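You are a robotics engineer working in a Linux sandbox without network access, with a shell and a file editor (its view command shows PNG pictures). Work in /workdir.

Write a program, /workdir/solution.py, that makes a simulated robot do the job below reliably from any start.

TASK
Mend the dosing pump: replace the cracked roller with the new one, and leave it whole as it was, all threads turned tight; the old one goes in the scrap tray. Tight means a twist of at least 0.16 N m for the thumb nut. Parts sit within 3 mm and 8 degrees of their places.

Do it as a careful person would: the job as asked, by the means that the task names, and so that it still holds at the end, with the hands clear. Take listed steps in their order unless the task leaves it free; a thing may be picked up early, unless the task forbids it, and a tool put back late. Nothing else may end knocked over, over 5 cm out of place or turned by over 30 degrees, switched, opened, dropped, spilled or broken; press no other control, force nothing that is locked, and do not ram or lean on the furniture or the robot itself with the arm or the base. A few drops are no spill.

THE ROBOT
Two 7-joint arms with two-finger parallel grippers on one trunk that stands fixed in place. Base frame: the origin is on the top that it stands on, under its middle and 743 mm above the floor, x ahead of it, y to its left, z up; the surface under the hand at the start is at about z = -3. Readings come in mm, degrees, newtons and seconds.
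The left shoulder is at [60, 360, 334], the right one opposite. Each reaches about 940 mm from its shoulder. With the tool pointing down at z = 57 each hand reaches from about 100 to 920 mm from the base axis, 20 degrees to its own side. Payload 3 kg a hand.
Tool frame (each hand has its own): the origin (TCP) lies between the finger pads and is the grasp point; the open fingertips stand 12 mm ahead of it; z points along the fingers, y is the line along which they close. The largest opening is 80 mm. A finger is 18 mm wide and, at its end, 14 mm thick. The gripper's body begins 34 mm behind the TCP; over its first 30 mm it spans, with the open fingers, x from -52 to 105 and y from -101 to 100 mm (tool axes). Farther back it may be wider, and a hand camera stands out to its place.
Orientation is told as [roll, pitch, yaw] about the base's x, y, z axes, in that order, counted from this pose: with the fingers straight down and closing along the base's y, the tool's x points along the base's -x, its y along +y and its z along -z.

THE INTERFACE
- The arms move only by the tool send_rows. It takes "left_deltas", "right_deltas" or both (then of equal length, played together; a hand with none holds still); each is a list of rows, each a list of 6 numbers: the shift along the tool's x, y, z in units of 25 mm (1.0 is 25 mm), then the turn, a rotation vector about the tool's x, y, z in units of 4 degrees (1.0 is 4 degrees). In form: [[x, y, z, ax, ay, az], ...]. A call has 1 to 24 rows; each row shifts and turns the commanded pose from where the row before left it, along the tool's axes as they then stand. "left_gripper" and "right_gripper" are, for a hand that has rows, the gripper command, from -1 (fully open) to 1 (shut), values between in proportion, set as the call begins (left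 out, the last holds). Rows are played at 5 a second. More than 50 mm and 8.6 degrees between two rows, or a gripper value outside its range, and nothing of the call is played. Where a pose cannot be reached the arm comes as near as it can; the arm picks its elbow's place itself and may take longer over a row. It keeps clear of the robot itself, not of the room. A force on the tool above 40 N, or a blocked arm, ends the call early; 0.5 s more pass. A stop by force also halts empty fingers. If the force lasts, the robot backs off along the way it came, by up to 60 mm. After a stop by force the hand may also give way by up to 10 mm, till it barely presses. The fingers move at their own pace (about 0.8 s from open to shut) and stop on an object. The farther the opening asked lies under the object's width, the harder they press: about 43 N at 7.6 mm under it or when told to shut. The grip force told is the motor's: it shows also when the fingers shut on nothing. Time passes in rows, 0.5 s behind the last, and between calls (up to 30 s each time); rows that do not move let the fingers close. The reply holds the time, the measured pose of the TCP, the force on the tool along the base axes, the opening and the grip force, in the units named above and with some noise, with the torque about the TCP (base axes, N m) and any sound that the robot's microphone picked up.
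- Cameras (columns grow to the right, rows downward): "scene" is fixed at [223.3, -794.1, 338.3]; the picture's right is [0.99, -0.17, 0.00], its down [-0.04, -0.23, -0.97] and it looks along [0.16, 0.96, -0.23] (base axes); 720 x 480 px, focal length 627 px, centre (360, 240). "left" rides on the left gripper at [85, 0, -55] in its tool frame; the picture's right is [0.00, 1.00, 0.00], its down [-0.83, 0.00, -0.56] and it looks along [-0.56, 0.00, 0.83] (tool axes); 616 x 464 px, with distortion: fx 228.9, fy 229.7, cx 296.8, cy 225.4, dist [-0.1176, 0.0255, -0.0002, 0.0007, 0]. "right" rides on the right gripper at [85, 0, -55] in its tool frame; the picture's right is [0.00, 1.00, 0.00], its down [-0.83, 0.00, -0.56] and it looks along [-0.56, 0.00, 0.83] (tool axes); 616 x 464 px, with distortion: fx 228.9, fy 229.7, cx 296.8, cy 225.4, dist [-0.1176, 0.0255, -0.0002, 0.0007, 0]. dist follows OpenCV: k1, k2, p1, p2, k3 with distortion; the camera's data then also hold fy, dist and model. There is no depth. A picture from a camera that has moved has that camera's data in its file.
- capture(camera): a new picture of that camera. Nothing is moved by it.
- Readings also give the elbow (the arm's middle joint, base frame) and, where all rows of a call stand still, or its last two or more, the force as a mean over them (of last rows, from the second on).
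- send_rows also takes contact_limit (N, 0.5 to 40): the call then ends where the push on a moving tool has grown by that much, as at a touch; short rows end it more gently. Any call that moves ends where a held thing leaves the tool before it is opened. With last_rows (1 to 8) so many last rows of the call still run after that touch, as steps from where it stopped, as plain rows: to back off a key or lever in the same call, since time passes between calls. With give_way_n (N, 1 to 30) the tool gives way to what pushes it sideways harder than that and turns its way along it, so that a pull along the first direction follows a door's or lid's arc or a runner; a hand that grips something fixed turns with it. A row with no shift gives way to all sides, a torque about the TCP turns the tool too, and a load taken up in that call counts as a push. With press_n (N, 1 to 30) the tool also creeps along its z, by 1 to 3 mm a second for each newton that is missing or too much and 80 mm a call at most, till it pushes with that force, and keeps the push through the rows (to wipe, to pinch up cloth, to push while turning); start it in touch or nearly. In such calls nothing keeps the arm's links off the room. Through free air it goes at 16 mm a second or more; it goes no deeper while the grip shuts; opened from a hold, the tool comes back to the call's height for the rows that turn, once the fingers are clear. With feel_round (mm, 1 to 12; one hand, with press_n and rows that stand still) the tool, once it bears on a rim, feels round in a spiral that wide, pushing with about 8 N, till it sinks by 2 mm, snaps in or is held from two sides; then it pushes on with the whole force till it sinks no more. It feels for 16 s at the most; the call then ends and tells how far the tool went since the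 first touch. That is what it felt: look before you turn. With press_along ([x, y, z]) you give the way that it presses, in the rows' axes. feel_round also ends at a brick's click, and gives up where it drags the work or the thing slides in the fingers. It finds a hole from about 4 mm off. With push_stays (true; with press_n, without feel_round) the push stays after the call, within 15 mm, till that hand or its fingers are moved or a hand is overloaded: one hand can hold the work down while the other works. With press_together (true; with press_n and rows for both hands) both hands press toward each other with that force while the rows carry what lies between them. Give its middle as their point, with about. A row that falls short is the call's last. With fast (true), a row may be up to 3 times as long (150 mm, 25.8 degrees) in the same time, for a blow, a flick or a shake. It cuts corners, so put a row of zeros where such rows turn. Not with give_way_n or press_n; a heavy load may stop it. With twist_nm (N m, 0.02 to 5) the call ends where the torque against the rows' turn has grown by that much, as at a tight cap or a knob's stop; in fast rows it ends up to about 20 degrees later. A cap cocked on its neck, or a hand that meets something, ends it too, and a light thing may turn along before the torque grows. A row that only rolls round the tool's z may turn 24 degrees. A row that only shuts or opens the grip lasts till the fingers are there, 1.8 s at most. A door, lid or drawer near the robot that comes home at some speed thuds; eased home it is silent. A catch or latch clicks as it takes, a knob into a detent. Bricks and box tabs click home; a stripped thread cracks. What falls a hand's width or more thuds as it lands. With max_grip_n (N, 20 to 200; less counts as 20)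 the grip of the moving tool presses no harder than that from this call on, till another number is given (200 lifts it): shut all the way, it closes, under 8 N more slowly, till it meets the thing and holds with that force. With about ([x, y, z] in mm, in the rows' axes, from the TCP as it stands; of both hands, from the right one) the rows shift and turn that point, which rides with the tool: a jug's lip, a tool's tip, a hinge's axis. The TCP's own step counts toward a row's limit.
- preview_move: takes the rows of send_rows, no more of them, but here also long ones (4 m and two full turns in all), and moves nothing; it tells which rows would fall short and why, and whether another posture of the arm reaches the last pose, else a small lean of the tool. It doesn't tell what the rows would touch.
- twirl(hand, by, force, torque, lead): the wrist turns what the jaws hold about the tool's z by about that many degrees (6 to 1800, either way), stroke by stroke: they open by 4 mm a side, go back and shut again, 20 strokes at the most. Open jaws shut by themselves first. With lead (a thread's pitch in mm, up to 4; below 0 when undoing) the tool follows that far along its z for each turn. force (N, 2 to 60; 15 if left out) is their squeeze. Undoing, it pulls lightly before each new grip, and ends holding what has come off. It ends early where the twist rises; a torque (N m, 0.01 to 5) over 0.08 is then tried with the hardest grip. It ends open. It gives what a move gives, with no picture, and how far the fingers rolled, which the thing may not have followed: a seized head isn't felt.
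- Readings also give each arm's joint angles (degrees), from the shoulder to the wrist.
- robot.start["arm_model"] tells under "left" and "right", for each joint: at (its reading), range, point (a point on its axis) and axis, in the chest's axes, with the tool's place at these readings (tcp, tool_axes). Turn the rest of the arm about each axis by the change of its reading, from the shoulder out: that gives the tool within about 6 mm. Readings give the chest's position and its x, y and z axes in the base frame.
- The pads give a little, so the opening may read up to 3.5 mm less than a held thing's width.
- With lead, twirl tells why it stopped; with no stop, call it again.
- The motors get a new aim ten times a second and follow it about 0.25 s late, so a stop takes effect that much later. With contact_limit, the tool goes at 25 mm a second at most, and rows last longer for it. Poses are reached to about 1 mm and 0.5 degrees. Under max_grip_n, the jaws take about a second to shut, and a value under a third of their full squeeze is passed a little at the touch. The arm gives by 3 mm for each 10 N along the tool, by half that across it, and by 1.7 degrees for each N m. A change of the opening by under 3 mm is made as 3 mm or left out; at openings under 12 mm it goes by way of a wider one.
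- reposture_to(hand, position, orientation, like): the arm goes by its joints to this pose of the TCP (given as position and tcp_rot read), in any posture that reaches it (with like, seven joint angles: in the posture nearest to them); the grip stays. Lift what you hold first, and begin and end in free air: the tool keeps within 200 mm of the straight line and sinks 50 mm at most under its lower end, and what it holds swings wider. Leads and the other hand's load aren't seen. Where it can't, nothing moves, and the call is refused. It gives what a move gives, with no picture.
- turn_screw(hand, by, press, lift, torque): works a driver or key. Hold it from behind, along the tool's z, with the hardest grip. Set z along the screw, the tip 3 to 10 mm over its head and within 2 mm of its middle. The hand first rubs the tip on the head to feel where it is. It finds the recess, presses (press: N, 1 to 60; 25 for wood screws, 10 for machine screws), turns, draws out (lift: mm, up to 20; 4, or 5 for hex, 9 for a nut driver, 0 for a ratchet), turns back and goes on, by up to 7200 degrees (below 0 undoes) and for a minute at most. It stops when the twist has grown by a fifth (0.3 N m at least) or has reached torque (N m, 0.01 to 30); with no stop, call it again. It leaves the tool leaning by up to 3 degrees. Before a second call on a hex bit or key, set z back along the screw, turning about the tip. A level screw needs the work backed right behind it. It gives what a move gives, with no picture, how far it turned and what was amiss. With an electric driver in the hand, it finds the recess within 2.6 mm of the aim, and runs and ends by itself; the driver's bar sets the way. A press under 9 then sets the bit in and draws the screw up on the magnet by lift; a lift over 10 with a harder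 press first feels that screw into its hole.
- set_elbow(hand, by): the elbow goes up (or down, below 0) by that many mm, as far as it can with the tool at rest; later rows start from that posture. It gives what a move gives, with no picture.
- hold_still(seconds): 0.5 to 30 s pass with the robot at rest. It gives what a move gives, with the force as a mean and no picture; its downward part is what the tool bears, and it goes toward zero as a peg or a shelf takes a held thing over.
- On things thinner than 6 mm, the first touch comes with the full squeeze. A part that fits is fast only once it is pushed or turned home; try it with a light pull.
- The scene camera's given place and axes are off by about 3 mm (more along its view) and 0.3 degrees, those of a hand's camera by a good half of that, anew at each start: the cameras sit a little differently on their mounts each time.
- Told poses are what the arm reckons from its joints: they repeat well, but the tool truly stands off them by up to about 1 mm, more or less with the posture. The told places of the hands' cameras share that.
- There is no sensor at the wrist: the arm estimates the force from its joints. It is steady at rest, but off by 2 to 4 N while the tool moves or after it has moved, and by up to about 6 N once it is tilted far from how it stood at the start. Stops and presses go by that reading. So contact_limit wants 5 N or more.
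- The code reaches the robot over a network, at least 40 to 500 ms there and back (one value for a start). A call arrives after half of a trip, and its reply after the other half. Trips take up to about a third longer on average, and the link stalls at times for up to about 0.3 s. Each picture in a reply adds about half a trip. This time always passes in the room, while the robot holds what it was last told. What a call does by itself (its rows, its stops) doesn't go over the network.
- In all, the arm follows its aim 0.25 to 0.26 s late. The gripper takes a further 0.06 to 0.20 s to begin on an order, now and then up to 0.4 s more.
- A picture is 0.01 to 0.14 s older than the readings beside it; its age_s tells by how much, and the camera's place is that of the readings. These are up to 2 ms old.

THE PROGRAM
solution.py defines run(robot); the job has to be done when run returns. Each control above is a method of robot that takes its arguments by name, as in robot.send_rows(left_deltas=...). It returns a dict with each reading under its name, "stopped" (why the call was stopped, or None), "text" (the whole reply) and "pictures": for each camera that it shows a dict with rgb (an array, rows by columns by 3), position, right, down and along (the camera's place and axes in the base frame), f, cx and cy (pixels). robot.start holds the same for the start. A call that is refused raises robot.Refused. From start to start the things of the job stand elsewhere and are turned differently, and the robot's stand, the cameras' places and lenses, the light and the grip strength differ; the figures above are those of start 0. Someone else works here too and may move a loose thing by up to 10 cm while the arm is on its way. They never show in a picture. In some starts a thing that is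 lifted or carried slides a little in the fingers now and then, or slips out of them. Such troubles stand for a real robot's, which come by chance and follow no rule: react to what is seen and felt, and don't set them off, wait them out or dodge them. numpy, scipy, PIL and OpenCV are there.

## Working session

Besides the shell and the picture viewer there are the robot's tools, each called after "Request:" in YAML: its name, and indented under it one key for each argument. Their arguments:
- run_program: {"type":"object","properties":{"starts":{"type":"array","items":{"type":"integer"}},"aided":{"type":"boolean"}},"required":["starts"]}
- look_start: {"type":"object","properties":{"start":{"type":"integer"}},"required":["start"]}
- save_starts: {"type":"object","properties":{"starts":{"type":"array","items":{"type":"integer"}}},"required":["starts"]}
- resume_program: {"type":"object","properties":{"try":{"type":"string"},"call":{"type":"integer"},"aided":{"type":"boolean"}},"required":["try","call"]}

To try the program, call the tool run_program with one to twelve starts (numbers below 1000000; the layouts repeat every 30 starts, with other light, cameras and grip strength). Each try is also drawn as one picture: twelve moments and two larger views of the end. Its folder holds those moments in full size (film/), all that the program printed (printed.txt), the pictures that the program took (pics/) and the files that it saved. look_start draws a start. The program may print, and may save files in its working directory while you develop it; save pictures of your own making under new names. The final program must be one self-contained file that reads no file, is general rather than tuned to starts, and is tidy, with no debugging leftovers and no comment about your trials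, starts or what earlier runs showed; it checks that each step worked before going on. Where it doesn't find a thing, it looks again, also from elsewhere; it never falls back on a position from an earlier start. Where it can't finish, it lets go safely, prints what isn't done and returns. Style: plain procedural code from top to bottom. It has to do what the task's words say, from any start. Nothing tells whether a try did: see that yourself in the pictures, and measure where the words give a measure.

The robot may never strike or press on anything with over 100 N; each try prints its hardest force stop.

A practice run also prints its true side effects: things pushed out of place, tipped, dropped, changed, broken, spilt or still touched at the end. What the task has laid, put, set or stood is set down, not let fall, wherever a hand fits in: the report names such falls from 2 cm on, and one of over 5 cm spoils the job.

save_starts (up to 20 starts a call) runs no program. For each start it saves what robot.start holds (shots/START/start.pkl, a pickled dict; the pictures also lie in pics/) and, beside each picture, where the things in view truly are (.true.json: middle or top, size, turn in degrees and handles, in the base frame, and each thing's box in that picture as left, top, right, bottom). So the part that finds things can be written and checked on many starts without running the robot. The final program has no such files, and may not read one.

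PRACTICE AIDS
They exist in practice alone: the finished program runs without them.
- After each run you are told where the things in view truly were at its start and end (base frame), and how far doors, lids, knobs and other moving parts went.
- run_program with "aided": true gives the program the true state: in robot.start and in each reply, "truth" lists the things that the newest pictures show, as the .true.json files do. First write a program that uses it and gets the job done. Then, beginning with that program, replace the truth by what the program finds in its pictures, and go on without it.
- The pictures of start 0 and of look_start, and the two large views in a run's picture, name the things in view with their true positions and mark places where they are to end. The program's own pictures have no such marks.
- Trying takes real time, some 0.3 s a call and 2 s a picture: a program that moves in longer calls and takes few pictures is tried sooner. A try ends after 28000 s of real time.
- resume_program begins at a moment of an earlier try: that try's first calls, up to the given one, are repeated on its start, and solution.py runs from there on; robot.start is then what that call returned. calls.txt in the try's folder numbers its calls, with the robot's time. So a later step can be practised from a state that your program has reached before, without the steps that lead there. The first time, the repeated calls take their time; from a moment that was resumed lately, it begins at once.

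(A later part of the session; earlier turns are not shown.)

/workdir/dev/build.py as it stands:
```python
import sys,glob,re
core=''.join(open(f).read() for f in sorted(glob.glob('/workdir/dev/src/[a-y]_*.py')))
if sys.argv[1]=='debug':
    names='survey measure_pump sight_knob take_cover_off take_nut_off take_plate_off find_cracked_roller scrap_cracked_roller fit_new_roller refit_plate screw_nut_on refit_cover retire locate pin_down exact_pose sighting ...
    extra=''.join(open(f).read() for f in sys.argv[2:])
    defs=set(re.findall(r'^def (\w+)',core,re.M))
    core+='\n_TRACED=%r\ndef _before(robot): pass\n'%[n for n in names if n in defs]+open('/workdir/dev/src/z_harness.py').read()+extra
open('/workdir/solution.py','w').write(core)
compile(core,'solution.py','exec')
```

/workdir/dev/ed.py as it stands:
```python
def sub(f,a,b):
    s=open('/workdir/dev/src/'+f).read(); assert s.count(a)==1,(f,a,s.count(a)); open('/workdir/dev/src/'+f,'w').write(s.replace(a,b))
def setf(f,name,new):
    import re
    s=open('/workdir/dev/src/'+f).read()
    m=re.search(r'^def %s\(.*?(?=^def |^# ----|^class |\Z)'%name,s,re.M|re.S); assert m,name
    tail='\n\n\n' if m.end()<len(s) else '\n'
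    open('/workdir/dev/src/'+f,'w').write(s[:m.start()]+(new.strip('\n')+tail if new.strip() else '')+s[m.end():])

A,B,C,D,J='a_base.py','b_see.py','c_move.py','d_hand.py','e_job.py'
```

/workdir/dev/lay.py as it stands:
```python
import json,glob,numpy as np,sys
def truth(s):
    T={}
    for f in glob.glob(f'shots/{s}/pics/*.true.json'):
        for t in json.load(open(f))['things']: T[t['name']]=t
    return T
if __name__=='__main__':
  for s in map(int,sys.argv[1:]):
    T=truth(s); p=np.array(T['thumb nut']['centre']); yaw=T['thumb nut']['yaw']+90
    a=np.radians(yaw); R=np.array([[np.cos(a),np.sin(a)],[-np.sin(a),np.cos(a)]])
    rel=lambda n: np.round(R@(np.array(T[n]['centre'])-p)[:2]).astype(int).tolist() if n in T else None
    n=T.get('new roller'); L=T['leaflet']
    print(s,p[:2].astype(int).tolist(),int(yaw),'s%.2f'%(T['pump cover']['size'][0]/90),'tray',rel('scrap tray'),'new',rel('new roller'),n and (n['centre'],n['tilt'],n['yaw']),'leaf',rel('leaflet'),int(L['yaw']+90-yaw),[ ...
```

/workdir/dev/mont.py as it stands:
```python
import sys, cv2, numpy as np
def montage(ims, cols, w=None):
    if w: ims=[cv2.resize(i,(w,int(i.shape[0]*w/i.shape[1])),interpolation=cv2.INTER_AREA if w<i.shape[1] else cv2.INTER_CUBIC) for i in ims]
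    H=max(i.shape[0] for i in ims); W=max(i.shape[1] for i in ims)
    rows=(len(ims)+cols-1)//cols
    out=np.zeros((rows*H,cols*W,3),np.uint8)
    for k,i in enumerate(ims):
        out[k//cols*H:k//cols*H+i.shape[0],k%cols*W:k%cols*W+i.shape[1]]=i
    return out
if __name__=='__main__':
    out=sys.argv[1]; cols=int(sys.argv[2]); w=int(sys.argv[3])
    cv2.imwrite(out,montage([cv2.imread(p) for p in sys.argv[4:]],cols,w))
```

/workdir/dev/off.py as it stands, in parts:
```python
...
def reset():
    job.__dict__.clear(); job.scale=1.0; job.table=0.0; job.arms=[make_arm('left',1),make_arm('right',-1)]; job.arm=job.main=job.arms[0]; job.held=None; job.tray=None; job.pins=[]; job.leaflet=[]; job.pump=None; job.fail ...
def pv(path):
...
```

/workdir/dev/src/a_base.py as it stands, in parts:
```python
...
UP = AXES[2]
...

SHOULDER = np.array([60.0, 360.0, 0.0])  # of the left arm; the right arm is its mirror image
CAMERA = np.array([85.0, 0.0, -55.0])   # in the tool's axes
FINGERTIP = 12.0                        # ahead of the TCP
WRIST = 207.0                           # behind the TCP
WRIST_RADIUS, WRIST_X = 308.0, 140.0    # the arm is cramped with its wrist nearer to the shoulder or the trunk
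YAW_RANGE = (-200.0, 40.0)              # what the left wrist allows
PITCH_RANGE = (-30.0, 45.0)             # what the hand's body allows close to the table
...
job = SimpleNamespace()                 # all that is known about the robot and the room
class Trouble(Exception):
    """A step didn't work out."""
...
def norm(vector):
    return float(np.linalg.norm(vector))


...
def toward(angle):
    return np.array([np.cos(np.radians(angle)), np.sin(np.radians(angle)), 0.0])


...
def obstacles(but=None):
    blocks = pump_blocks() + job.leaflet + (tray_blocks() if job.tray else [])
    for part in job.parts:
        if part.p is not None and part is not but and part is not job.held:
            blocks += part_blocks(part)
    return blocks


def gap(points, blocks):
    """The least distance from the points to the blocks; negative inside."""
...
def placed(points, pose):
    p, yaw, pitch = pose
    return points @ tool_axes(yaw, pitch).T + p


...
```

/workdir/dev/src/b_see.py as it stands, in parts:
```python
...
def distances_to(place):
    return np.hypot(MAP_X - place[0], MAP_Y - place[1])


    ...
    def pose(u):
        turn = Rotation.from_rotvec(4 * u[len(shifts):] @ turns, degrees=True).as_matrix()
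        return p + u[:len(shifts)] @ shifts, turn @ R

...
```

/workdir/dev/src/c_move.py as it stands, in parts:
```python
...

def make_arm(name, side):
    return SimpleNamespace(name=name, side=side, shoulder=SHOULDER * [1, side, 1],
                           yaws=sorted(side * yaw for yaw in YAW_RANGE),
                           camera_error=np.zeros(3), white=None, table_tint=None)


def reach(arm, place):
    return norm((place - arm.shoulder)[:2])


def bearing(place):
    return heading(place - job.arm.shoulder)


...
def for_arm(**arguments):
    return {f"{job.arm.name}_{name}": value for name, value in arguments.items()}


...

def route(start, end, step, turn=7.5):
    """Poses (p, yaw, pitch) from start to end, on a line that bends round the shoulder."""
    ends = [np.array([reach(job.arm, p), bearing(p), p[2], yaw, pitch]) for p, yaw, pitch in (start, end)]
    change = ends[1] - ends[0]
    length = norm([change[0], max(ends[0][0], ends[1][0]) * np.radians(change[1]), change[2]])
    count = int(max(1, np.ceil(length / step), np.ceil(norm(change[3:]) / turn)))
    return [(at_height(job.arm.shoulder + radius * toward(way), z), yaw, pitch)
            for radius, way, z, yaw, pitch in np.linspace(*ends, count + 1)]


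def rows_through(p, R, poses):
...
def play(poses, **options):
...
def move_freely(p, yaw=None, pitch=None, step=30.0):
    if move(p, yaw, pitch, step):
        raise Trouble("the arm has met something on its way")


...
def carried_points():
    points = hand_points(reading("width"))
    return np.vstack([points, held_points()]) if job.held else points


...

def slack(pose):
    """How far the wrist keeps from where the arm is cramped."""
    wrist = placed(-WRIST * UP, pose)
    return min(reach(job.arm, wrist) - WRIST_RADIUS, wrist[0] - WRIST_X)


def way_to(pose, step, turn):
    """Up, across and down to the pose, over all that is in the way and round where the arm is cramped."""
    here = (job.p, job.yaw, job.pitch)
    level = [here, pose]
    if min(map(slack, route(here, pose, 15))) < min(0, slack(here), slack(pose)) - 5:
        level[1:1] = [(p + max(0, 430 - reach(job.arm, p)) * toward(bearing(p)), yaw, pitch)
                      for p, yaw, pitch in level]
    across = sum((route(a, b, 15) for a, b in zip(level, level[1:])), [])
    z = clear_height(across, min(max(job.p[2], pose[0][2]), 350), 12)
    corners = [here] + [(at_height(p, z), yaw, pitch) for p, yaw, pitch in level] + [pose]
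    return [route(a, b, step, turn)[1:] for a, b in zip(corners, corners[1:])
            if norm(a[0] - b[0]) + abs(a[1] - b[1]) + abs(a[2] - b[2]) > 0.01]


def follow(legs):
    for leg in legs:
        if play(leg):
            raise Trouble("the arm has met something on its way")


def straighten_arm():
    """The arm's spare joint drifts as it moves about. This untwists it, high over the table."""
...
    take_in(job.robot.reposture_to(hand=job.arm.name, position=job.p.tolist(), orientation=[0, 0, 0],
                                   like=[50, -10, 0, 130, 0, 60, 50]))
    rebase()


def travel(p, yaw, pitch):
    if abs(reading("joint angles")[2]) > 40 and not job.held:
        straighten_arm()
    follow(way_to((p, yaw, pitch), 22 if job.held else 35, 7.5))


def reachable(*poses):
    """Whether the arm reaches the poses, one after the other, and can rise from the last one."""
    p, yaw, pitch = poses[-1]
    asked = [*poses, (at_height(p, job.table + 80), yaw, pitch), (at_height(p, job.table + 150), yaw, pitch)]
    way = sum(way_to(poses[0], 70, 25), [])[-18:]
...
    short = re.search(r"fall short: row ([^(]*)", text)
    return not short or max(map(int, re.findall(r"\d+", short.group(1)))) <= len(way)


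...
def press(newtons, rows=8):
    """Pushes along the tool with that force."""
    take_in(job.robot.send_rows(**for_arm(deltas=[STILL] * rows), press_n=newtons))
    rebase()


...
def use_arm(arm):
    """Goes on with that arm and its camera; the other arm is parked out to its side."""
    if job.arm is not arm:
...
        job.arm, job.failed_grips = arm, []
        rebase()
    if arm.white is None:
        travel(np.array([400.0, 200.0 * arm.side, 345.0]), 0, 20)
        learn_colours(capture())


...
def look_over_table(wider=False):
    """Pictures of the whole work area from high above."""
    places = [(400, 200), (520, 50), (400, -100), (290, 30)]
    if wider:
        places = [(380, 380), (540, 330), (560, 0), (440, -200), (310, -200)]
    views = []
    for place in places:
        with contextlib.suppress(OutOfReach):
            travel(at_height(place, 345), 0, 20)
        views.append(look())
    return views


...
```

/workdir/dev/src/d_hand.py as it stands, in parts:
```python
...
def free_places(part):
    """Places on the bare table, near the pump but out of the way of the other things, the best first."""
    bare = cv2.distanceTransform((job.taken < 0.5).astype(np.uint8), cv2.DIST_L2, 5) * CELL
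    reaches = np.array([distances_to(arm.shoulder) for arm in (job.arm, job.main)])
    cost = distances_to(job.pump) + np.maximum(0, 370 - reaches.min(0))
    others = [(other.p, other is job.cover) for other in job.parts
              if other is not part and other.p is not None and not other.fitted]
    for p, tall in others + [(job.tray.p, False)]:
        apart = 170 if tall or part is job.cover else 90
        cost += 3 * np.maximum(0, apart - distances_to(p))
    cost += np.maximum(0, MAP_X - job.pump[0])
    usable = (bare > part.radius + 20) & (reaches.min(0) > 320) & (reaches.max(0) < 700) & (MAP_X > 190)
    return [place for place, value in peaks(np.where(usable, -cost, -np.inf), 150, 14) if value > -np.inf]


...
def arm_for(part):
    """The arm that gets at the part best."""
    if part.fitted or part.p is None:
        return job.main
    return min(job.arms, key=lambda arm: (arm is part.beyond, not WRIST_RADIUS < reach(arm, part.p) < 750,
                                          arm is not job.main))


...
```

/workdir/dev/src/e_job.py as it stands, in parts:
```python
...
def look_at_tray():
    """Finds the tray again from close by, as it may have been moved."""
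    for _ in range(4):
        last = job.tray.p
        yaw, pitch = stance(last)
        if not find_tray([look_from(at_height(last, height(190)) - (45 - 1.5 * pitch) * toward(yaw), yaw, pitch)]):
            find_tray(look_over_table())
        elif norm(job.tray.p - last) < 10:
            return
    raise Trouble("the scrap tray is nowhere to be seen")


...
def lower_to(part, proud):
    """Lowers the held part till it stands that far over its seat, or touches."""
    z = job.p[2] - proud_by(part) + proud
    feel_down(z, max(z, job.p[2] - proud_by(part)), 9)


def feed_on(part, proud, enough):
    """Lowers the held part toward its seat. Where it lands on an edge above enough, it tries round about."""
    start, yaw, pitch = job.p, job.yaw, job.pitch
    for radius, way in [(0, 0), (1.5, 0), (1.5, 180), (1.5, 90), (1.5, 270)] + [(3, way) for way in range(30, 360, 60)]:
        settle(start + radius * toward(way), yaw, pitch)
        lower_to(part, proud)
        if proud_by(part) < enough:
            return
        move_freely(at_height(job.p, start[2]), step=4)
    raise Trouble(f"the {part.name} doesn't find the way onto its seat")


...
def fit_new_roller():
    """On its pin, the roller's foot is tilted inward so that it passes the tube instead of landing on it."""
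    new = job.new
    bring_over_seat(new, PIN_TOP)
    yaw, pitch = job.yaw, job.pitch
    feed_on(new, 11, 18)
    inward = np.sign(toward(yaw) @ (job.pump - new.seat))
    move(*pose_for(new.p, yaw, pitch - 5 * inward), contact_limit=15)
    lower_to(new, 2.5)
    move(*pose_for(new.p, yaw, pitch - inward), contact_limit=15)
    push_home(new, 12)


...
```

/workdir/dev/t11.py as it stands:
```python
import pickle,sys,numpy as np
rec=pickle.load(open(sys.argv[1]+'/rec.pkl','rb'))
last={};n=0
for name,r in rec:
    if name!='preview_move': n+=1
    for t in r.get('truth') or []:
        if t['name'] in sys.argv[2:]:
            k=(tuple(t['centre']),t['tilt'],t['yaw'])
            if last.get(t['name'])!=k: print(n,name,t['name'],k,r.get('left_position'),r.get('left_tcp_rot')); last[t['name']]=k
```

```bash
cd /workdir/dev; cat > /tmp/p44.py <<'EOF'
exec(open('ed.py').read())
sub(A,"WRIST_RADIUS, WRIST_X = 308.0, 140.0    # the arm is cramped with its wrist nearer to the shoulder or the trunk\n",
"""WRIST_NEAR, WRIST_FAR = 308.0, 750.0    # from the shoulder: the arm is cramped nearer, and stretched farther
WRIST_X = 140.0                         # behind this, the trunk is in the way
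""")
sub(D,"WRIST_RADIUS < reach(arm, part.p) < 750","WRIST_NEAR < reach(arm, part.p) < WRIST_FAR")
setf(C,'route','''
def route(start, end, step, turn=7.5):
    """Poses (p, yaw, pitch) from start to end, on a line that bends where it passes close to the shoulder."""
    first, last = (np.r_[p, yaw, pitch, min(reach(job.arm, p), 430)] for p, yaw, pitch in (start, end))
    bow = 1 / np.sinc((bearing(end[0]) - bearing(start[0])) / 360) ** 3
    count = int(max(1, np.ceil(bow * norm(end[0] - start[0]) / step), np.ceil(norm((last - first)[3:5]) / turn)))
    return [(kept_out(row[:3], row[5]), row[3], row[4]) for row in np.linspace(first, last, count + 1)]
''')
sub(C,'''def route(''','''def kept_out(p, radius):
    """The point, shifted away from the shoulder to at least that radius."""
    return p + max(0, radius - reach(job.arm, p)) * toward(bearing(p))


def route(''')
setf(C,'slack','''
def slack(pose):
    """How far the wrist keeps from where the arm is cramped or stretched."""
    wrist = placed(-WRIST * UP, pose)
    return min(reach(job.arm, wrist) - WRIST_NEAR, WRIST_FAR - reach(job.arm, wrist), wrist[0] - WRIST_X)
''')
sub(C,'''[(p + max(0, 430 - reach(job.arm, p)) * toward(bearing(p)), yaw, pitch)
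                      for p, yaw, pitch in level]''','''[(kept_out(p, 430), yaw, pitch) for p, yaw, pitch in level]''')
setf(C,'follow','''
def last_row_short(poses):
    """The number of the last of these poses that the arm would fall short of, or 0."""
    text = job.robot.preview_move(**for_arm(deltas=rows_through(job.p, job.R, poses)))["text"]
    short = re.search(r"fall short: row ([^(]*)", text)
    return max(map(int, re.findall(r"\\d+", short.group(1)))) if short else 0


def edge_homeward():
    """Takes a step out of a place where the arm is stretched or hemmed in."""
    here, points, blocks = (job.p, job.yaw, job.pitch), carried_points(), obstacles()
    room = min(gap(placed(points, here), blocks) - 0.5, 8)
    steps = [job.p + length * toward(way) + rise * UP
             for length in (25, 60) for way in range(0, 360, 30) for rise in (0, 30)]
    for p in sorted(steps, key=lambda p: norm(p - job.arm.home)):
        way = route(here, (p, job.yaw, job.pitch), 8)[1:]
        if gap(np.vstack([placed(points, pose) for pose in way]), blocks) > room and not last_row_short(way):
            return move_freely(p, step=12)


def go_to(pose):
    for tries_left in range(3, -1, -1):
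        try:
            for leg in way_to(pose, 22 if job.held else 35, 7.5):
                if play(leg):
                    raise Trouble("the arm has met something on its way")
            return
        except OutOfReach:
            if not tries_left or norm((job.p - pose[0])[:2]) < 40:
                raise
            edge_homeward()
''')
sub(C,"follow(way_to((np.array([330.0, 30.0 * job.arm.side, 350.0]), 0, 0), 35, 7.5))","go_to((job.arm.home, 0, 0))")
sub(C,"follow(way_to((p, yaw, pitch), 22 if job.held else 35, 7.5))","go_to((p, yaw, pitch))")
sub(C,"follow(way_to((np.array([480.0, 560.0 * job.arm.side, 480.0]), 0, 0), 35, 7.5))","go_to((job.arm.park, 0, 0))")
sub(C,'''    text = job.robot.preview_move(**for_arm(deltas=rows_through(job.p, job.R, way + asked)))["text"]
    short = re.search(r"fall short: row ([^(]*)", text)
    return not short or max(map(int, re.findall(r"\\d+", short.group(1)))) <= len(way)
''','''    return last_row_short(way + asked) <= len(way)
''')
setf(C,'make_arm','''
def make_arm(name, side):
    shoulder, home, park = np.array([SHOULDER, HOME, PARK]) * [1, side, 1]
    return SimpleNamespace(name=name, side=side, shoulder=shoulder, home=home, park=park,
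                           yaws=sorted(side * yaw for yaw in YAW_RANGE),
                           camera_error=np.zeros(3), white=None, table_tint=None)
''')
sub(A,"SHOULDER = np.array([60.0, 360.0, 0.0])  # of the left arm; the right arm is its mirror image\n","""SHOULDER = (60.0, 360.0, 0.0)           # of the left arm; the right arm is its mirror image
HOME = (330.0, 30.0, 350.0)             # where the hand has room on all sides
PARK = (500.0, 450.0, 560.0)            # where it is out of the other arm's way
""")
sub(D,"    cost = distances_to(job.pump) + np.maximum(0, 370 - reaches.min(0))\n","""    cost = distances_to(job.pump) + np.maximum(0, 370 - reaches.min(0))
    cost += sum(np.maximum(0, 300 - distances_to(arm.shoulder)) for arm in job.arms)
""")
sub(J,"(45 - 1.5 * pitch)","(45 - 3 * pitch)")
sub(J,'''    for radius, way in [(0, 0), (1.5, 0), (1.5, 180), (1.5, 90), (1.5, 270)] + [(3, way) for way in range(30, 360, 60)]:
''','''    for radius, way in [(0, 0), *itertools.product((1.2, 2.5), (180, 60, 300, 0, 120, 240))]:
''')
sub(J,'''    lower_to(new, 2.5)
''','''    lower_to(new, 2.5)
    press(12)
''')
sub('../build.py',"names='survey ","names='edge_homeward survey ")
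sub(C,"(540, 330), (560, 0)","(520, 330), (540, -20)")
EOF
python /tmp/p44.py; python build.py debug; python - <<'EOF'
import sys; sys.path.insert(0,'/workdir/dev')
from off import *
reset(); rng=np.random.default_rng(0); worst=0
for i in range(5000):
    a,b=[(np.array([rng.uniform(130,560),rng.uniform(-400,600),100.]),0,0) for _ in 'ab']
    if min(reach(job.arm,a[0]),reach(job.arm,b[0]))<170: continue
    r=route(a,b,35); d=max(norm(p[0]-q[0]) for p,q in zip(r,r[1:]))
    assert norm(r[-1][0]-b[0])<1e-6
    if d>worst: worst=d; w=(a,b)
print(worst,w)
EOF
```

```text
47.580063825215106 ((array([172.17733584,  45.16141549, 100.        ]), 0, 0), (array([136.46792356, 597.10541852, 100.        ]), 0, 0))
```

Request:
run_program:
  starts: [28,25,27,1,3,4,14,16,17,20]
  aided: true

```text
start 28: the program ran to its end; ended at 748 s after 368 calls; force stops 0; side effects: none; picture: runs/032_start28/film.png
truly, at the start (base frame, mm): pump roller middle [270.0, -63.0, 63.0], turned -97.0 degrees; rotor plate middle [257.0, -45.0, 82.0], turned -97.0 degrees; thumb nut middle [262.0, -46.0, 95.0], turned -97.0 degrees; pump cover middle [262.0, -46.0, 88.0], turned -97.0 degrees; cracked roller middle [243.0, -44.0, 63.0], turned -97.0 degrees; scrap top [228.0, -324.0, 2.0], turned -100.0 degrees; leaflet middle [492.0, -176.0, 132.0], turned -83.0 degrees; scrap tray middle [228.0, -324.0, 12.0], turned -100.0 degrees
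truly, at the end (base frame, mm): new roller middle [243.0, -44.0, 63.0], turned 70.0 degrees; pump roller middle [270.0, -63.0, 63.0], turned -97.0 degrees; pump roller middle [274.0, -31.0, 63.0], turned -97.0 degrees; rotor plate middle [258.0, -46.0, 82.0], turned -97.0 degrees; thumb nut middle [262.0, -46.0, 95.0], turned -32.0 degrees; pump cover middle [262.0, -46.0, 88.0], turned -97.0 degrees; cracked roller middle [235.0, -324.0, 13.0], turned 120.0 degrees; scrap top [228.0, -324.0, 2.0], turned -100.0 degrees; leaflet middle [492.0, -176.0, 132.0], turned -83.0 degrees; scrap tray middle [228.0, -324.0, 12.0], turned -100.0 degrees
The pump is mended.
clock 747.6 cpu 15

start 25: the program ran to its end; ended at 872 s after 352 calls; force stops 0; side effects: none; picture: runs/032_start25/film.png
truly, at the start (base frame, mm): new roller middle [400.0, 166.0, 6.0], turned 176.0 degrees; pump roller middle [315.0, 112.0, 58.0], turned -92.0 degrees; rotor plate middle [301.0, 97.0, 76.0], turned -92.0 degrees; thumb nut middle [305.0, 97.0, 89.0], turned -92.0 degrees; pump cover middle [305.0, 97.0, 82.0], turned -92.0 degrees; cracked roller middle [287.0, 97.0, 58.0], turned -92.0 degrees; scrap top [296.0, -183.0, -1.0], turned -95.0 degrees; leaflet middle [553.0, 25.0, 133.0], turned -99.0 degrees; scrap tray middle [296.0, -183.0, 9.0], turned -95.0 degrees
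truly, at the end (base frame, mm): new roller middle [287.0, 98.0, 58.0], turned 173.0 degrees; pump roller middle [314.0, 81.0, 58.0], turned -92.0 degrees; pump roller middle [315.0, 112.0, 58.0], turned -91.0 degrees; rotor plate middle [301.0, 96.0, 76.0], turned -91.0 degrees; thumb nut middle [305.0, 97.0, 89.0], turned -16.0 degrees; pump cover middle [305.0, 97.0, 82.0], turned -91.0 degrees; cracked roller middle [295.0, -184.0, 10.0], turned -91.0 degrees; scrap top [296.0, -183.0, -1.0], turned -95.0 degrees; leaflet middle [553.0, 25.0, 133.0], turned -99.0 degrees; scrap tray middle [296.0, -183.0, 9.0], turned -95.0 degrees
The pump is mended.
clock 872.0 cpu 14

start 27: the program ran to its end; ended at 984 s after 377 calls; force stops 0; side effects: none; picture: runs/032_start27/film.png
truly, at the start (base frame, mm): new roller middle [388.0, 2.0, 3.0], turned -114.0 degrees; pump roller middle [322.0, 95.0, 55.0], turned -89.0 degrees; pump roller middle [322.0, 127.0, 55.0], turned -89.0 degrees; rotor plate middle [308.0, 111.0, 73.0], turned -89.0 degrees; thumb nut middle [313.0, 111.0, 86.0], turned -89.0 degrees; pump cover middle [313.0, 111.0, 79.0], turned -89.0 degrees; cracked roller middle [295.0, 111.0, 55.0], turned -89.0 degrees; scrap top [317.0, -169.0, -4.0], turned -92.0 degrees; leaflet middle [565.0, 94.0, 123.0], turned -94.0 degrees; scrap tray middle [317.0, -169.0, 6.0], turned -92.0 degrees
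truly, at the end (base frame, mm): new roller middle [295.0, 111.0, 55.0], turned -99.0 degrees; pump roller middle [322.0, 95.0, 55.0], turned -89.0 degrees; pump roller middle [322.0, 127.0, 55.0], turned -89.0 degrees; rotor plate middle [309.0, 111.0, 73.0], turned -89.0 degrees; thumb nut middle [313.0, 111.0, 86.0], turned 143.0 degrees; pump cover middle [313.0, 111.0, 79.0], turned -89.0 degrees; cracked roller middle [315.0, -171.0, 7.0], turned -92.0 degrees; scrap top [317.0, -169.0, -4.0], turned -92.0 degrees; leaflet middle [565.0, 94.0, 123.0], turned -94.0 degrees; scrap tray middle [317.0, -169.0, 6.0], turned -92.0 degrees
The pump is mended.
clock 984.2 cpu 15

start 1: the program ran to its end; ended at 830 s after 355 calls; force stops 0; side effects: none; picture: runs/032_start1/film.png
truly, at the start (base frame, mm): new roller middle [257.0, 141.0, 6.0], turned 3.0 degrees; pump roller middle [375.0, 74.0, 56.0], turned -92.0 degrees; pump roller middle [376.0, 105.0, 56.0], turned -92.0 degrees; rotor plate middle [362.0, 90.0, 74.0], turned -92.0 degrees; thumb nut middle [367.0, 90.0, 86.0], turned -92.0 degrees; pump cover middle [367.0, 90.0, 80.0], turned -92.0 degrees; cracked roller middle [349.0, 90.0, 56.0], turned -92.0 degrees; leaflet middle [670.0, 36.0, 119.0], turned -102.0 degrees
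truly, at the end (base frame, mm): new roller middle [349.0, 91.0, 56.0], turned 4.0 degrees; pump roller middle [375.0, 74.0, 56.0], turned -92.0 degrees; pump roller middle [376.0, 105.0, 56.0], turned -93.0 degrees; rotor plate middle [363.0, 90.0, 74.0], turned -92.0 degrees; thumb nut middle [367.0, 90.0, 86.0], turned 37.0 degrees; pump cover middle [367.0, 90.0, 80.0], turned -92.0 degrees; cracked roller middle [357.0, -191.0, 9.0], turned -91.0 degrees; scrap top [356.0, -190.0, -1.0], turned -95.0 degrees; leaflet middle [670.0, 36.0, 119.0], turned -102.0 degrees; scrap tray middle [356.0, -190.0, 9.0], turned -95.0 degrees
The pump is mended.
clock 829.9 cpu 15

start 3: the program ran to its end; ended at 909 s after 386 calls; force stops 0; side effects: none; picture: runs/032_start3/film.png
truly, at the start (base frame, mm): new roller middle [371.0, 185.0, 8.0], turned 39.0 degrees; pump roller middle [332.0, 37.0, 62.0], turned -97.0 degrees; pump roller middle [336.0, 70.0, 62.0], turned -97.0 degrees; rotor plate middle [320.0, 55.0, 81.0], turned -97.0 degrees; thumb nut middle [324.0, 55.0, 95.0], turned -97.0 degrees; pump cover middle [324.0, 55.0, 87.0], turned -97.0 degrees; cracked roller middle [305.0, 57.0, 62.0], turned -97.0 degrees; scrap top [292.0, -223.0, 1.0], turned -100.0 degrees; leaflet middle [584.0, 52.0, 141.0], turned -113.0 degrees
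truly, at the end (base frame, mm): new roller middle [306.0, 57.0, 62.0], turned 16.0 degrees; pump roller middle [331.0, 38.0, 62.0], turned -97.0 degrees; pump roller middle [336.0, 70.0, 62.0], turned -97.0 degrees; rotor plate middle [320.0, 56.0, 81.0], turned -97.0 degrees; thumb nut middle [324.0, 55.0, 95.0], turned 53.0 degrees; pump cover middle [324.0, 55.0, 87.0], turned -99.0 degrees; cracked roller middle [295.0, -223.0, 12.0], turned -116.0 degrees; scrap top [292.0, -223.0, 1.0], turned -100.0 degrees; leaflet middle [584.0, 52.0, 141.0], turned -113.0 degrees; scrap tray middle [292.0, -223.0, 11.0], turned -100.0 degrees
The pump is mended.
clock 908.5 cpu 16

start 4: the program ran to its end; ended at 704 s after 362 calls; force stops 0; side effects: none; picture: runs/032_start4/film.png
truly, at the start (base frame, mm): new roller middle [398.0, 304.0, 1.0], turned 160.0 degrees; pump roller middle [348.0, 49.0, 54.0], turned -88.0 degrees; pump roller middle [347.0, 81.0, 54.0], turned -88.0 degrees; rotor plate middle [334.0, 65.0, 73.0], turned -88.0 degrees; thumb nut middle [338.0, 65.0, 86.0], turned -88.0 degrees; pump cover middle [338.0, 65.0, 79.0], turned -88.0 degrees; cracked roller middle [320.0, 64.0, 54.0], turned -88.0 degrees; scrap top [347.0, -215.0, -5.0], turned -91.0 degrees; leaflet middle [627.0, 100.0, 118.0], turned -107.0 degrees; scrap tray middle [347.0, -215.0, 5.0], turned -91.0 degrees
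truly, at the end (base frame, mm): new roller middle [320.0, 65.0, 54.0], turned 164.0 degrees; pump roller middle [348.0, 49.0, 54.0], turned -88.0 degrees; pump roller middle [347.0, 81.0, 54.0], turned -88.0 degrees; rotor plate middle [334.0, 65.0, 73.0], turned -88.0 degrees; thumb nut middle [338.0, 65.0, 86.0], turned -144.0 degrees; pump cover middle [338.0, 65.0, 79.0], turned -88.0 degrees; cracked roller middle [348.0, -215.0, 5.0], turned -91.0 degrees; scrap top [347.0, -215.0, -5.0], turned -91.0 degrees; leaflet middle [627.0, 100.0, 118.0], turned -107.0 degrees; scrap tray middle [347.0, -215.0, 5.0], turned -91.0 degrees
The pump is mended.
clock 703.8 cpu 14

start 14: the program ran to its end; ended at 808 s after 411 calls; force stops 0; side effects: none; picture: runs/032_start14/film.png
truly, at the start (base frame, mm): new roller middle [362.0, 312.0, 7.0], turned -153.0 degrees; pump roller middle [350.0, -18.0, 61.0], turned -96.0 degrees; pump roller middle [354.0, 14.0, 61.0], turned -96.0 degrees; rotor plate middle [338.0, 0.0, 80.0], turned -96.0 degrees; thumb nut middle [343.0, -1.0, 93.0], turned -96.0 degrees; pump cover middle [343.0, -1.0, 86.0], turned -96.0 degrees; cracked roller middle [324.0, 1.0, 61.0], turned -96.0 degrees; scrap top [312.0, -279.0, 0.0], turned -99.0 degrees; leaflet middle [568.0, 26.0, 130.0], turned -113.0 degrees; scrap tray middle [312.0, -279.0, 10.0], turned -99.0 degrees
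truly, at the end (base frame, mm): new roller middle [324.0, 1.0, 61.0], turned -48.0 degrees; pump roller middle [350.0, -18.0, 61.0], turned -96.0 degrees; pump roller middle [354.0, 14.0, 61.0], turned -96.0 degrees; rotor plate middle [339.0, 0.0, 80.0], turned -96.0 degrees; thumb nut middle [343.0, -1.0, 93.0], turned 2.0 degrees; pump cover middle [343.0, -1.0, 86.0], turned -96.0 degrees; cracked roller middle [315.0, -279.0, 11.0], turned -90.0 degrees; scrap top [312.0, -279.0, 0.0], turned -99.0 degrees; leaflet middle [568.0, 26.0, 130.0], turned -113.0 degrees; scrap tray middle [312.0, -279.0, 10.0], turned -99.0 degrees
The pump is mended.
clock 808.3 cpu 16

start 16: the program ran to its end; ended at 1098 s after 562 calls; force stops 0; side effects: none; picture: runs/032_start16/film.png
truly, at the start (base frame, mm): new roller middle [214.0, 145.0, 10.0], turned -96.0 degrees; pump roller middle [317.0, -2.0, 63.0], turned -94.0 degrees; rotor plate middle [302.0, -18.0, 82.0], turned -94.0 degrees; thumb nut middle [306.0, -18.0, 95.0], turned -94.0 degrees; pump cover middle [306.0, -18.0, 88.0], turned -94.0 degrees; cracked roller middle [288.0, -17.0, 63.0], turned -94.0 degrees; leaflet middle [559.0, -160.0, 137.0], turned -106.0 degrees; scrap tray middle [286.0, -297.0, 13.0], turned -97.0 degrees
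truly, at the end (base frame, mm): new roller middle [288.0, -17.0, 63.0], turned -132.0 degrees; pump roller middle [314.0, -35.0, 63.0], turned -94.0 degrees; pump roller middle [317.0, -3.0, 63.0], turned -94.0 degrees; rotor plate middle [302.0, -18.0, 82.0], turned -94.0 degrees; thumb nut middle [306.0, -18.0, 95.0], turned 49.0 degrees; pump cover middle [306.0, -18.0, 88.0], turned -113.0 degrees; cracked roller middle [288.0, -296.0, 14.0], turned -90.0 degrees; scrap top [286.0, -297.0, 4.0], turned -97.0 degrees; leaflet middle [559.0, -160.0, 137.0], turned -106.0 degrees; scrap tray middle [286.0, -297.0, 13.0], turned -97.0 degrees
Trying again: the cover has slipped out of the fingers.
Trying again: the cover is nowhere to be seen.
Trying again: the cover is nowhere to be seen.
Trying again: the cover is nowhere to be seen.
Trying again: the rotor plate doesn't go onto its seat.
The pump is mended.
clock 1097.5 cpu 55

start 17: the program ran to its end; ended at 792 s after 526 calls; force stops 0; side effects: none; picture: runs/032_start17/film.png
truly, at the start (base frame, mm): new roller middle [265.0, 188.0, 8.0], turned -91.0 degrees; pump roller middle [351.0, 98.0, 60.0], turned -96.0 degrees; pump roller middle [354.0, 130.0, 60.0], turned -96.0 degrees; rotor plate middle [339.0, 115.0, 78.0], turned -96.0 degrees; thumb nut middle [343.0, 115.0, 91.0], turned -96.0 degrees; pump cover middle [343.0, 115.0, 84.0], turned -96.0 degrees; cracked roller middle [325.0, 117.0, 60.0], turned -96.0 degrees; leaflet middle [614.0, 165.0, 127.0], turned -116.0 degrees
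truly, at the end (base frame, mm): 
Trying again: the new roller has slipped out of the fingers.
Trying again: the thumb nut has slipped out of the fingers.
Trying again: there is no room to grip the thumb nut.
Trying again: there is no room to grip the thumb nut.
Trying again: there is no room to grip the thumb nut.
Trying again: there is no room to grip the thumb nut.
Trying again: there is no room to grip the thumb nut.
Not done: screwing the thumb nut tight, putting the cover back.
clock 792.2 cpu 30

start 20: the program ran to its end; ended at 779 s after 344 calls; force stops 0; side effects: none; picture: runs/032_start20/film.png
truly, at the start (base frame, mm): new roller middle [325.0, 277.0, 4.0], turned 46.0 degrees; pump roller middle [321.0, 126.0, 54.0], turned -89.0 degrees; pump roller middle [320.0, 157.0, 54.0], turned -89.0 degrees; rotor plate middle [307.0, 141.0, 72.0], turned -89.0 degrees; thumb nut middle [311.0, 141.0, 84.0], turned -89.0 degrees; pump cover middle [311.0, 141.0, 78.0], turned -89.0 degrees; cracked roller middle [294.0, 141.0, 54.0], turned -89.0 degrees; scrap top [316.0, -139.0, -3.0], turned -92.0 degrees; leaflet middle [591.0, 88.0, 137.0], turned -77.0 degrees
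truly, at the end (base frame, mm): new roller middle [294.0, 141.0, 54.0], turned 17.0 degrees; pump roller middle [320.0, 126.0, 54.0], turned -89.0 degrees; pump roller middle [320.0, 157.0, 54.0], turned -89.0 degrees; rotor plate middle [307.0, 141.0, 72.0], turned -89.0 degrees; thumb nut middle [311.0, 141.0, 84.0], turned 85.0 degrees; pump cover middle [311.0, 141.0, 78.0], turned -88.0 degrees; cracked roller middle [318.0, -138.0, 8.0], turned -110.0 degrees; scrap top [316.0, -139.0, -3.0], turned -92.0 degrees; leaflet middle [591.0, 88.0, 137.0], turned -77.0 degrees; scrap tray middle [316.0, -139.0, 7.0], turned -92.0 degrees
The pump is mended.
clock 778.8 cpu 14
```

```bash
cd /workdir/dev; f=runs/032_start17/log.txt; n=$(grep -n "thumb nut has slipped" $f | head -1 | cut -d: -f1); sed -n "$((n-5)),$((n+60))p" $f | grep -v "send_.*w 41\|pic \|> refine\|TROUBLE" | cut -c1-210; python t11.py runs/032_start17 "thumb nut" | tail -3; echo; f=runs/032_start16/log.txt; n=$(grep -n "cover has slipped" $f | head -1 | cut -d: -f1); sed -n "$((n-3)),$((n+420))p" $f | grep  "HOLD cover.*left\|< pin_down cover\|< pin_down.*cover\|< sightings\|< exact" | cut -c1-210 | head -30
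```

```text
      < seen_in_hand 0.75 
      . 399 638s R send_ 7  [367.0, -49.2, 24.0] [0.1, 0.0, 60.2]  F [-0.0, 1.0, -2.0] w 27.5   HOLD thumb nut err [-0.4, 0.1, 0.5] tilt 1
      . 400 639s R send_ 4  [367.1, -48.8, 44.0] [0.1, -0.1, 60.2]  F [-0.0, -0.0, -2.0] w 27.5   HOLD thumb nut err [-0.0, -0.0, 0.5] tilt 2
    < pick_up True 
    . 401 641s R send_ 4  [366.4, -48.4, 117.2] [0.1, 0.0, 60.2]  F [-1.0, 0.0, -1.0] w 0.0  ['stopped in row 4 (right hand): the held thing left the tool; the commanded pose is now the measured one'] HOLD thum
> draw_back @415
  . 402 642s R send_ 6  [366.3, -48.5, 147.2] [0.1, 0.0, 60.2]  F [-1.0, -1.0, -1.0] w 0.0   
> screw_nut_on @416
  > bring_over_seat thumb nut 97.00 
    > locate thumb nut @416
      > pin_down thumb nut [366.3, -48.6, 5.2] 
        . 403 645s R send_ 9  [451.3, 16.3, 147.2] [-0.2, 0.2, -0.3]  F [-0.0, 0.0, -0.0] w 0.0   
        . 404 646s R send_ 1  [450.9, 16.3, 116.4] [-0.2, 0.1, 0.0]  F [-1.0, -0.0, -0.0] w 0.0   
        . 406 646s R send_ 1  [451.4, 16.3, 122.5] [-0.1, 0.1, -0.1]  F [0.0, -1.0, -2.0] w 0.0   
        . 407 648s R send_ 4  [451.3, -114.3, 122.0] [0.1, 0.0, -0.1]  F [-1.0, 0.0, 0.0] w 0.0   
        . 408 649s R send_ 2  [450.8, -113.9, 86.4] [-0.1, 0.0, 0.0]  F [-1.0, -0.0, -0.0] w 0.0   
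        . 410 650s R send_ 2  [451.2, -48.5, 86.4] [-0.2, 0.1, 0.0]  F [-2.0, -1.0, -0.0] w 0.0   
        > exact_pose thumb nut [view,view,view] [366.3, -48.6, 5.2] -2.30 14 
          < refine [[355.4, -60.9, 0.4],R(t0.0 y130.3),[0.00,0.00,0.00]] 
          < refine [[355.6, -60.8, 6.8],R(t90.0 y0.0),[0.00,0.00,0.00]] 
        < exact_pose [[355.4, -60.9, 0.4],R(t0.0 y130.3),[0.00,0.00,0.00]] 
      < pin_down False EST thumb nut [366.3, -48.6, 5.2] err [92.3, -47.6, -21.8] truetilt 155
      . 412 652s R send_ 5  [450.7, -49.1, 232.6] [0.0, 0.0, 0.0]  F [-0.0, -1.0, -2.0] w 0.0   
      . 413 653s R send_ 2  [451.4, 16.9, 233.0] [-0.2, 0.1, -0.1]  F [0.0, 0.0, 0.0] w 0.0   
      . 415 655s R send_ 4  [450.7, -114.6, 232.8] [0.2, 0.0, 0.0]  F [1.0, 0.0, 0.0] w 0.0   
      . 417 656s R send_ 2  [451.2, -49.1, 232.8] [-0.2, 0.1, 0.0]  F [-1.0, 0.0, -1.0] w 0.0   
      > sightings thumb nut [view,view,view] 
      < sightings [[339.9, -224.9, 12.9],[356.6, -123.4, 7.8]] 
      > pin_down thumb nut [339.9, -224.9, 12.9] 
        . 419 658s R send_ 4  [383.4, -145.2, 232.7] [0.2, 17.9, 15.8]  F [-2.0, 1.0, -1.0] w 0.0   
        . 420 660s R send_ 5  [383.3, -145.2, 64.2] [0.0, 18.2, 15.7]  F [-2.0, 0.0, -1.0] w 0.0   
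        . 422 661s R send_ 4  [418.0, -270.9, 64.0] [0.2, 18.1, 15.8]  F [-1.0, -0.0, -0.0] w 0.0   
        . 424 662s R send_ 2  [400.6, -207.5, 64.2] [-0.1, 18.1, 15.7]  F [-0.0, -0.0, -0.0] w 0.0   
        > exact_pose thumb nut [view,view,view] [339.9, -224.9, 12.9] -2.30 14 
          < refine [[345.2, -220.3, 13.0],R(t83.6 y146.4),[0.30,0.18,0.26]] 
          < refine [[340.4, -218.5, 9.6],R(t6.4 y130.4),[0.31,0.33,0.10]] 
        < exact_pose [[345.2, -220.3, 13.0],R(t83.6 y146.4),[0.30,0.18,0.26]] 
      < pin_down False 
      > pin_down thumb nut [356.6, -123.4, 7.8] 
        . 426 664s R send_ 1  [400.3, -208.1, 73.3] [0.1, 18.1, 15.7]  F [-1.0, 0.0, -2.0] w 0.0   
        . 427 665s R send_ 5  [422.8, -47.0, 73.6] [-0.2, 6.6, 8.5]  F [-2.0, 0.0, -1.0] w 0.0   
        . 429 667s R send_ 4  [442.6, -176.9, 73.4] [0.1, 6.5, 8.6]  F [-2.0, 1.0, -1.0] w 0.0   
        . 431 668s R send_ 2  [432.9, -111.7, 73.6] [-0.2, 6.6, 8.5]  F [-2.0, -1.0, 1.0] w 0.0   
        > exact_pose thumb nut [view,view,view] [356.6, -123.4, 7.8] -2.30 14 
          < refine [[360.3, -122.1, 14.1],R(t88.0 y-2.0),[0.28,0.47,0.26]] 
          < refine [[355.4, -118.5, 11.0],R(t93.9 y-111.5),[0.28,0.30,0.45]] 
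399 send_rows thumb nut ((367.0, -49.0, 17.0), 1, 135.0) [499.4, 449.9, 558.5] [-0.1, 0.2, -0.3]
400 send_rows thumb nut ((367.0, -49.0, 37.0), 2, 135.0) [499.5, 449.9, 558.5] [-0.1, 0.2, -0.3]
401 send_rows thumb nut ((274.0, -1.0, 27.0), 155, -8.0) [499.5, 449.8, 558.5] [-0.1, 0.2, -0.3]

      < exact_pose [[192.7, -146.1, 59.9],R(t89.5 y91.1),[0.05,0.04,0.13]] 
    < pin_down False EST cover [192.8, -151.2, 72.5] err [13.8, -56.2, 0.4] truetilt 0
    < sightings [] 
    < sightings [] 
    < sightings [] 
    < sightings [] 
    < sightings [] 
    < sightings [] 
    < sightings [] 
    < sightings [[179.1, -95.8, 72.5]] 
      < exact_pose [[179.0, -94.2, 70.9],R(t0.6 y-30.2),[0.71,0.66,0.64]] 
    < pin_down True EST cover [179.0, -94.2, 71.7] err [-0.0, 0.8, -0.4] truetilt 0
      < exact_pose [[288.8, -296.1, 12.8],R(t3.4 y4.2),[0.64,0.57,0.64]] 
        < exact_pose [[217.2, 142.0, 7.0],R(t0.4 y0.0),[0.87,0.90,0.91]] 
        < exact_pose [[216.6, 73.5, 9.7],R(t0.7 y-29.8),[0.85,0.91,0.92]] 
```

```bash
cd /workdir/dev; f=runs/032_start17/log.txt; n=$(grep -n "thumb nut has slipped" $f | head -1 | cut -d: -f1); sed -n "$((n+60)),\$p" $f | grep "< sightings\|< exact\|< pin_down\|pic \|preview" | head -30 | cut -c1-160;  f=runs/032_start16/log.txt; n=$(grep -n "cover has slipped" $f | head -1 | cut -d: -f1); sed -n "$((n-3)),$((n+30))p" $f | grep "pic \|HOLD" | cut -c1-260; n=$(grep -n "plate doesn't go" $f | head -1 | cut -d: -f1); sed -n "$((n-24)),$((n))p" $f | sed 's/\["stopped.*"\]/STOP/' | cut -c1-170
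```

```text
        < exact_pose [[355.4, -118.5, 11.0],R(t93.9 y-111.5),[0.28,0.30,0.45]] 
      < pin_down False 
      . pic 97 call 435
      . pic 98 call 437
      . pic 99 call 439
      . pic 100 call 441
      < sightings [[272.3, 0.2, 1.4],[361.9, -127.1, 9.2],[341.3, -224.5, 13.3],[289.8, -108.3, 15.7]] 
        . pic 101 call 444
        . pic 102 call 447
        . pic 103 call 449
        < exact_pose [[271.7, 0.8, 1.4],R(t3.8 y130.2),[0.89,0.90,0.58]] 
      < pin_down True EST thumb nut [271.7, 0.8, 1.4] err [-2.3, 1.8, -25.6] truetilt 155
        . pic 104 call 458
        . pic 105 call 461
        . pic 106 call 463
        < exact_pose [[271.7, 1.8, 3.4],R(t10.6 y130.1),[0.84,0.85,0.73]] 
      < pin_down True EST thumb nut [271.7, 1.8, 3.4] err [-2.3, 2.8, -23.6] truetilt 155
        . pic 107 call 472
        . pic 108 call 475
        . pic 109 call 477
        < exact_pose [[271.5, 0.7, 1.2],R(t2.0 y130.1),[0.90,0.89,0.58]] 
      < pin_down True EST thumb nut [271.5, 0.7, 1.2] err [-2.5, 1.7, -25.8] truetilt 155
        . pic 110 call 486
        . pic 111 call 489
        . pic 112 call 491
        < exact_pose [[271.2, 2.0, 3.5],R(t3.7 y130.2),[0.80,0.89,0.75]] 
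      < pin_down True EST thumb nut [271.2, 2.0, 5.0] err [-2.8, 3.0, -22.0] truetilt 155
        . pic 113 call 500
        . pic 114 call 507
        . pic 115 call 509
      . 54 65s L send_ 2  [306.2, -17.4, 184.8] [-0.3, 0.3, 0.2]  F [0.0, 0.0, -2.0] w 28.1   HOLD cover err [0.1, -0.6, -0.7] tilt 0
      . 55 68s L send_ 9  [193.2, -150.8, 185.1] [-0.2, 0.4, -29.6]  F [2.0, 0.0, 0.0] w 28.1   HOLD cover err [-0.0, -0.3, -0.4] tilt 0
      . 56 69s L send_ 5  [192.9, -151.3, 110.5] [-0.1, 0.5, -30.1]  F [-2.0, 2.0, 2.0] w 0.0  ['stopped in row 4 (left hand): the held thing left the tool; the commanded pose is now the measured one'] HOLD cover err [39.8, 41.8, 37.3] tilt 0
      . pic 10 call 60
      . pic 11 call 62
      . pic 12 call 64
    . pic 13 call 67
    . pic 14 call 69
    . pic 15 call 71
    . 374 752s L send_ 1  [306.4, -18.2, 118.2] [0.0, 0.1, -64.4]  F [1.0, 1.0, 1.0] w 20.5   HOLD rotor plate err [0.3, -0.9, 0.5] tilt 0
  < bring_over_seat None EST rotor plate [306.1, -17.5, 106.5] err [1.0, 0.1, 0.5] truetilt 0
  > feed_on rotor plate -3 10 @382
    . 375 753s L send_ 1  [306.5, -18.2, 118.2] [0.0, 0.1, -64.3]  F [1.0, 1.0, 1.0] w 20.5   HOLD rotor plate err [-0.1, -0.1, 0.5] tilt 0
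    . 376 754s L send_ 1  [306.5, -18.3, 118.1] [0.2, 0.6, -64.4]  F [0.0, 0.0, 1.0] w 20.5   HOLD rotor plate err [-0.1, -0.1, 0.4] tilt 0
    . 377 755s L send_ 1  [307.9, -18.0, 117.9] [0.1, 0.6, -63.8]  F [-1.0, 1.0, 1.0] w 20.5   HOLD rotor plate err [-0.1, -0.5, 0.2] tilt 0
    . 378 756s L send_ 1  [307.1, -18.5, 117.6] [0.0, 0.1, -64.4]  F [0.0, 1.0, 3.0] w 20.5   HOLD rotor plate err [0.4, -0.5, -0.1] tilt 0
    . 379 759s L send_ 14 {'limit': 9.0} [307.0, -19.0, 98.1] [0.0, 0.1, -64.3]  F [-0.0, -1.0, 1.0] w 20.5  STOP HOLD rotor plate err [-0.0, -0.7, 0.4] tilt 1
    . 380 760s L send_ 4 {'limit': 11.0} [307.0, -19.0, 98.0] [0.0, 0.2, -64.3]  F [-0.0, 1.0, 2.0] w 20.5  STOP HOLD rotor plate err [0.8, -0.2, 0.3] tilt 1
  < feed_on None EST rotor plate [306.7, -18.3, 86.3] err [0.6, -0.7, 0.3] truetilt 1
  . 381 761s L send_ 1 {'limit': 15.0} [306.9, -19.0, 100.2] [0.0, 0.1, -61.5]  F [0.0, -0.0, -1.0] w 20.5   HOLD rotor plate err [0.1, -0.4, 0.5] tilt 1
  . 382 762s L send_ 5 {'limit': 9.0} [307.2, -19.3, 96.4] [0.0, 0.1, -61.5]  F [1.0, -0.0, 1.0] w 20.5  STOP HOLD rotor plate err [0.5, -0.5, -0.3] tilt 3
  . 383 764s L send_ 4 {'limit': 11.0} [307.2, -19.3, 96.4] [-0.1, 0.1, -61.5]  F [1.0, -1.0, 2.0] w 20.5  STOP HOLD rotor plate err [0.5, -0.5, -0.3] tilt 3
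  . 384 764s L send_ 1 {'limit': 15.0} [307.0, -18.9, 97.2] [-0.1, 0.2, -66.8]  F [1.0, 0.0, -3.0] w 20.5   HOLD rotor plate err [0.9, -0.2, 0.5] tilt 3
  . 385 766s L send_ 4 {'limit': 9.0} [307.0, -18.9, 97.3] [-0.1, 0.2, -66.9]  F [-0.0, 1.0, 1.0] w 20.5  STOP HOLD rotor plate err [0.9, -0.2, 0.6] tilt 3
  . 386 767s L send_ 3 {'limit': 11.0} [307.0, -18.8, 97.4] [-0.1, 0.2, -67.0]  F [-1.0, 1.0, 2.0] w 20.5  STOP HOLD rotor plate err [0.8, -0.3, 0.7] tilt 3
  . 387 768s L send_ 2 {'limit': 15.0} [307.1, -18.5, 99.3] [-0.1, 0.1, -58.8]  F [1.0, 1.0, 1.0] w 20.5   HOLD rotor plate err [0.2, -0.5, 0.6] tilt 3
  . 388 769s L send_ 5 {'limit': 9.0} [306.6, -19.2, 98.2] [-0.1, 0.2, -58.3]  F [2.0, 1.0, 1.0] w 20.5  STOP HOLD rotor plate err [0.2, -1.1, 0.5] tilt 1
  . 389 770s L send_ 4 {'limit': 11.0} [306.5, -19.1, 98.1] [-0.1, 0.1, -58.3]  F [2.0, 1.0, 0.0] w 20.5  STOP HOLD rotor plate err [0.1, -1.0, 0.4] tilt 1
  . 390 771s L send_ 2 {'limit': 15.0} [307.1, -18.9, 99.4] [0.2, 0.5, -70.2]  F [3.0, -1.0, 0.0] w 20.5   HOLD rotor plate err [0.6, -0.6, -0.3] tilt 2
  . 391 773s L send_ 5 {'limit': 9.0} [307.0, -18.8, 98.5] [0.2, 0.5, -70.2]  F [2.0, -0.0, 1.0] w 20.5  STOP HOLD rotor plate err [0.4, -0.6, 0.8] tilt 1
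  . 392 774s L send_ 4 {'limit': 11.0} [307.0, -18.8, 98.4] [0.2, 0.5, -70.2]  F [2.0, -1.0, 2.0] w 20.5  STOP HOLD rotor plate err [0.4, -0.6, 0.7] tilt 1
  > push_home rotor plate 15 
    . 393 776s L send_ 10 {'n': 15.0} [307.0, -18.9, 98.3] [0.4, 0.4, -70.0]  F [-1.0, 3.0, 14.0] w 20.5   HOLD rotor plate err [0.5, -0.6, 0.6] tilt 1
    !! TROUBLE the rotor plate doesn't go onto its seat
```

```bash
cd /workdir/dev; python mont.py m.png 2 616 runs/032_start17/v102.png runs/032_start17/v103.png runs/032_start16/v013.png runs/032_start16/v015.png
```

```text
(no output)
```

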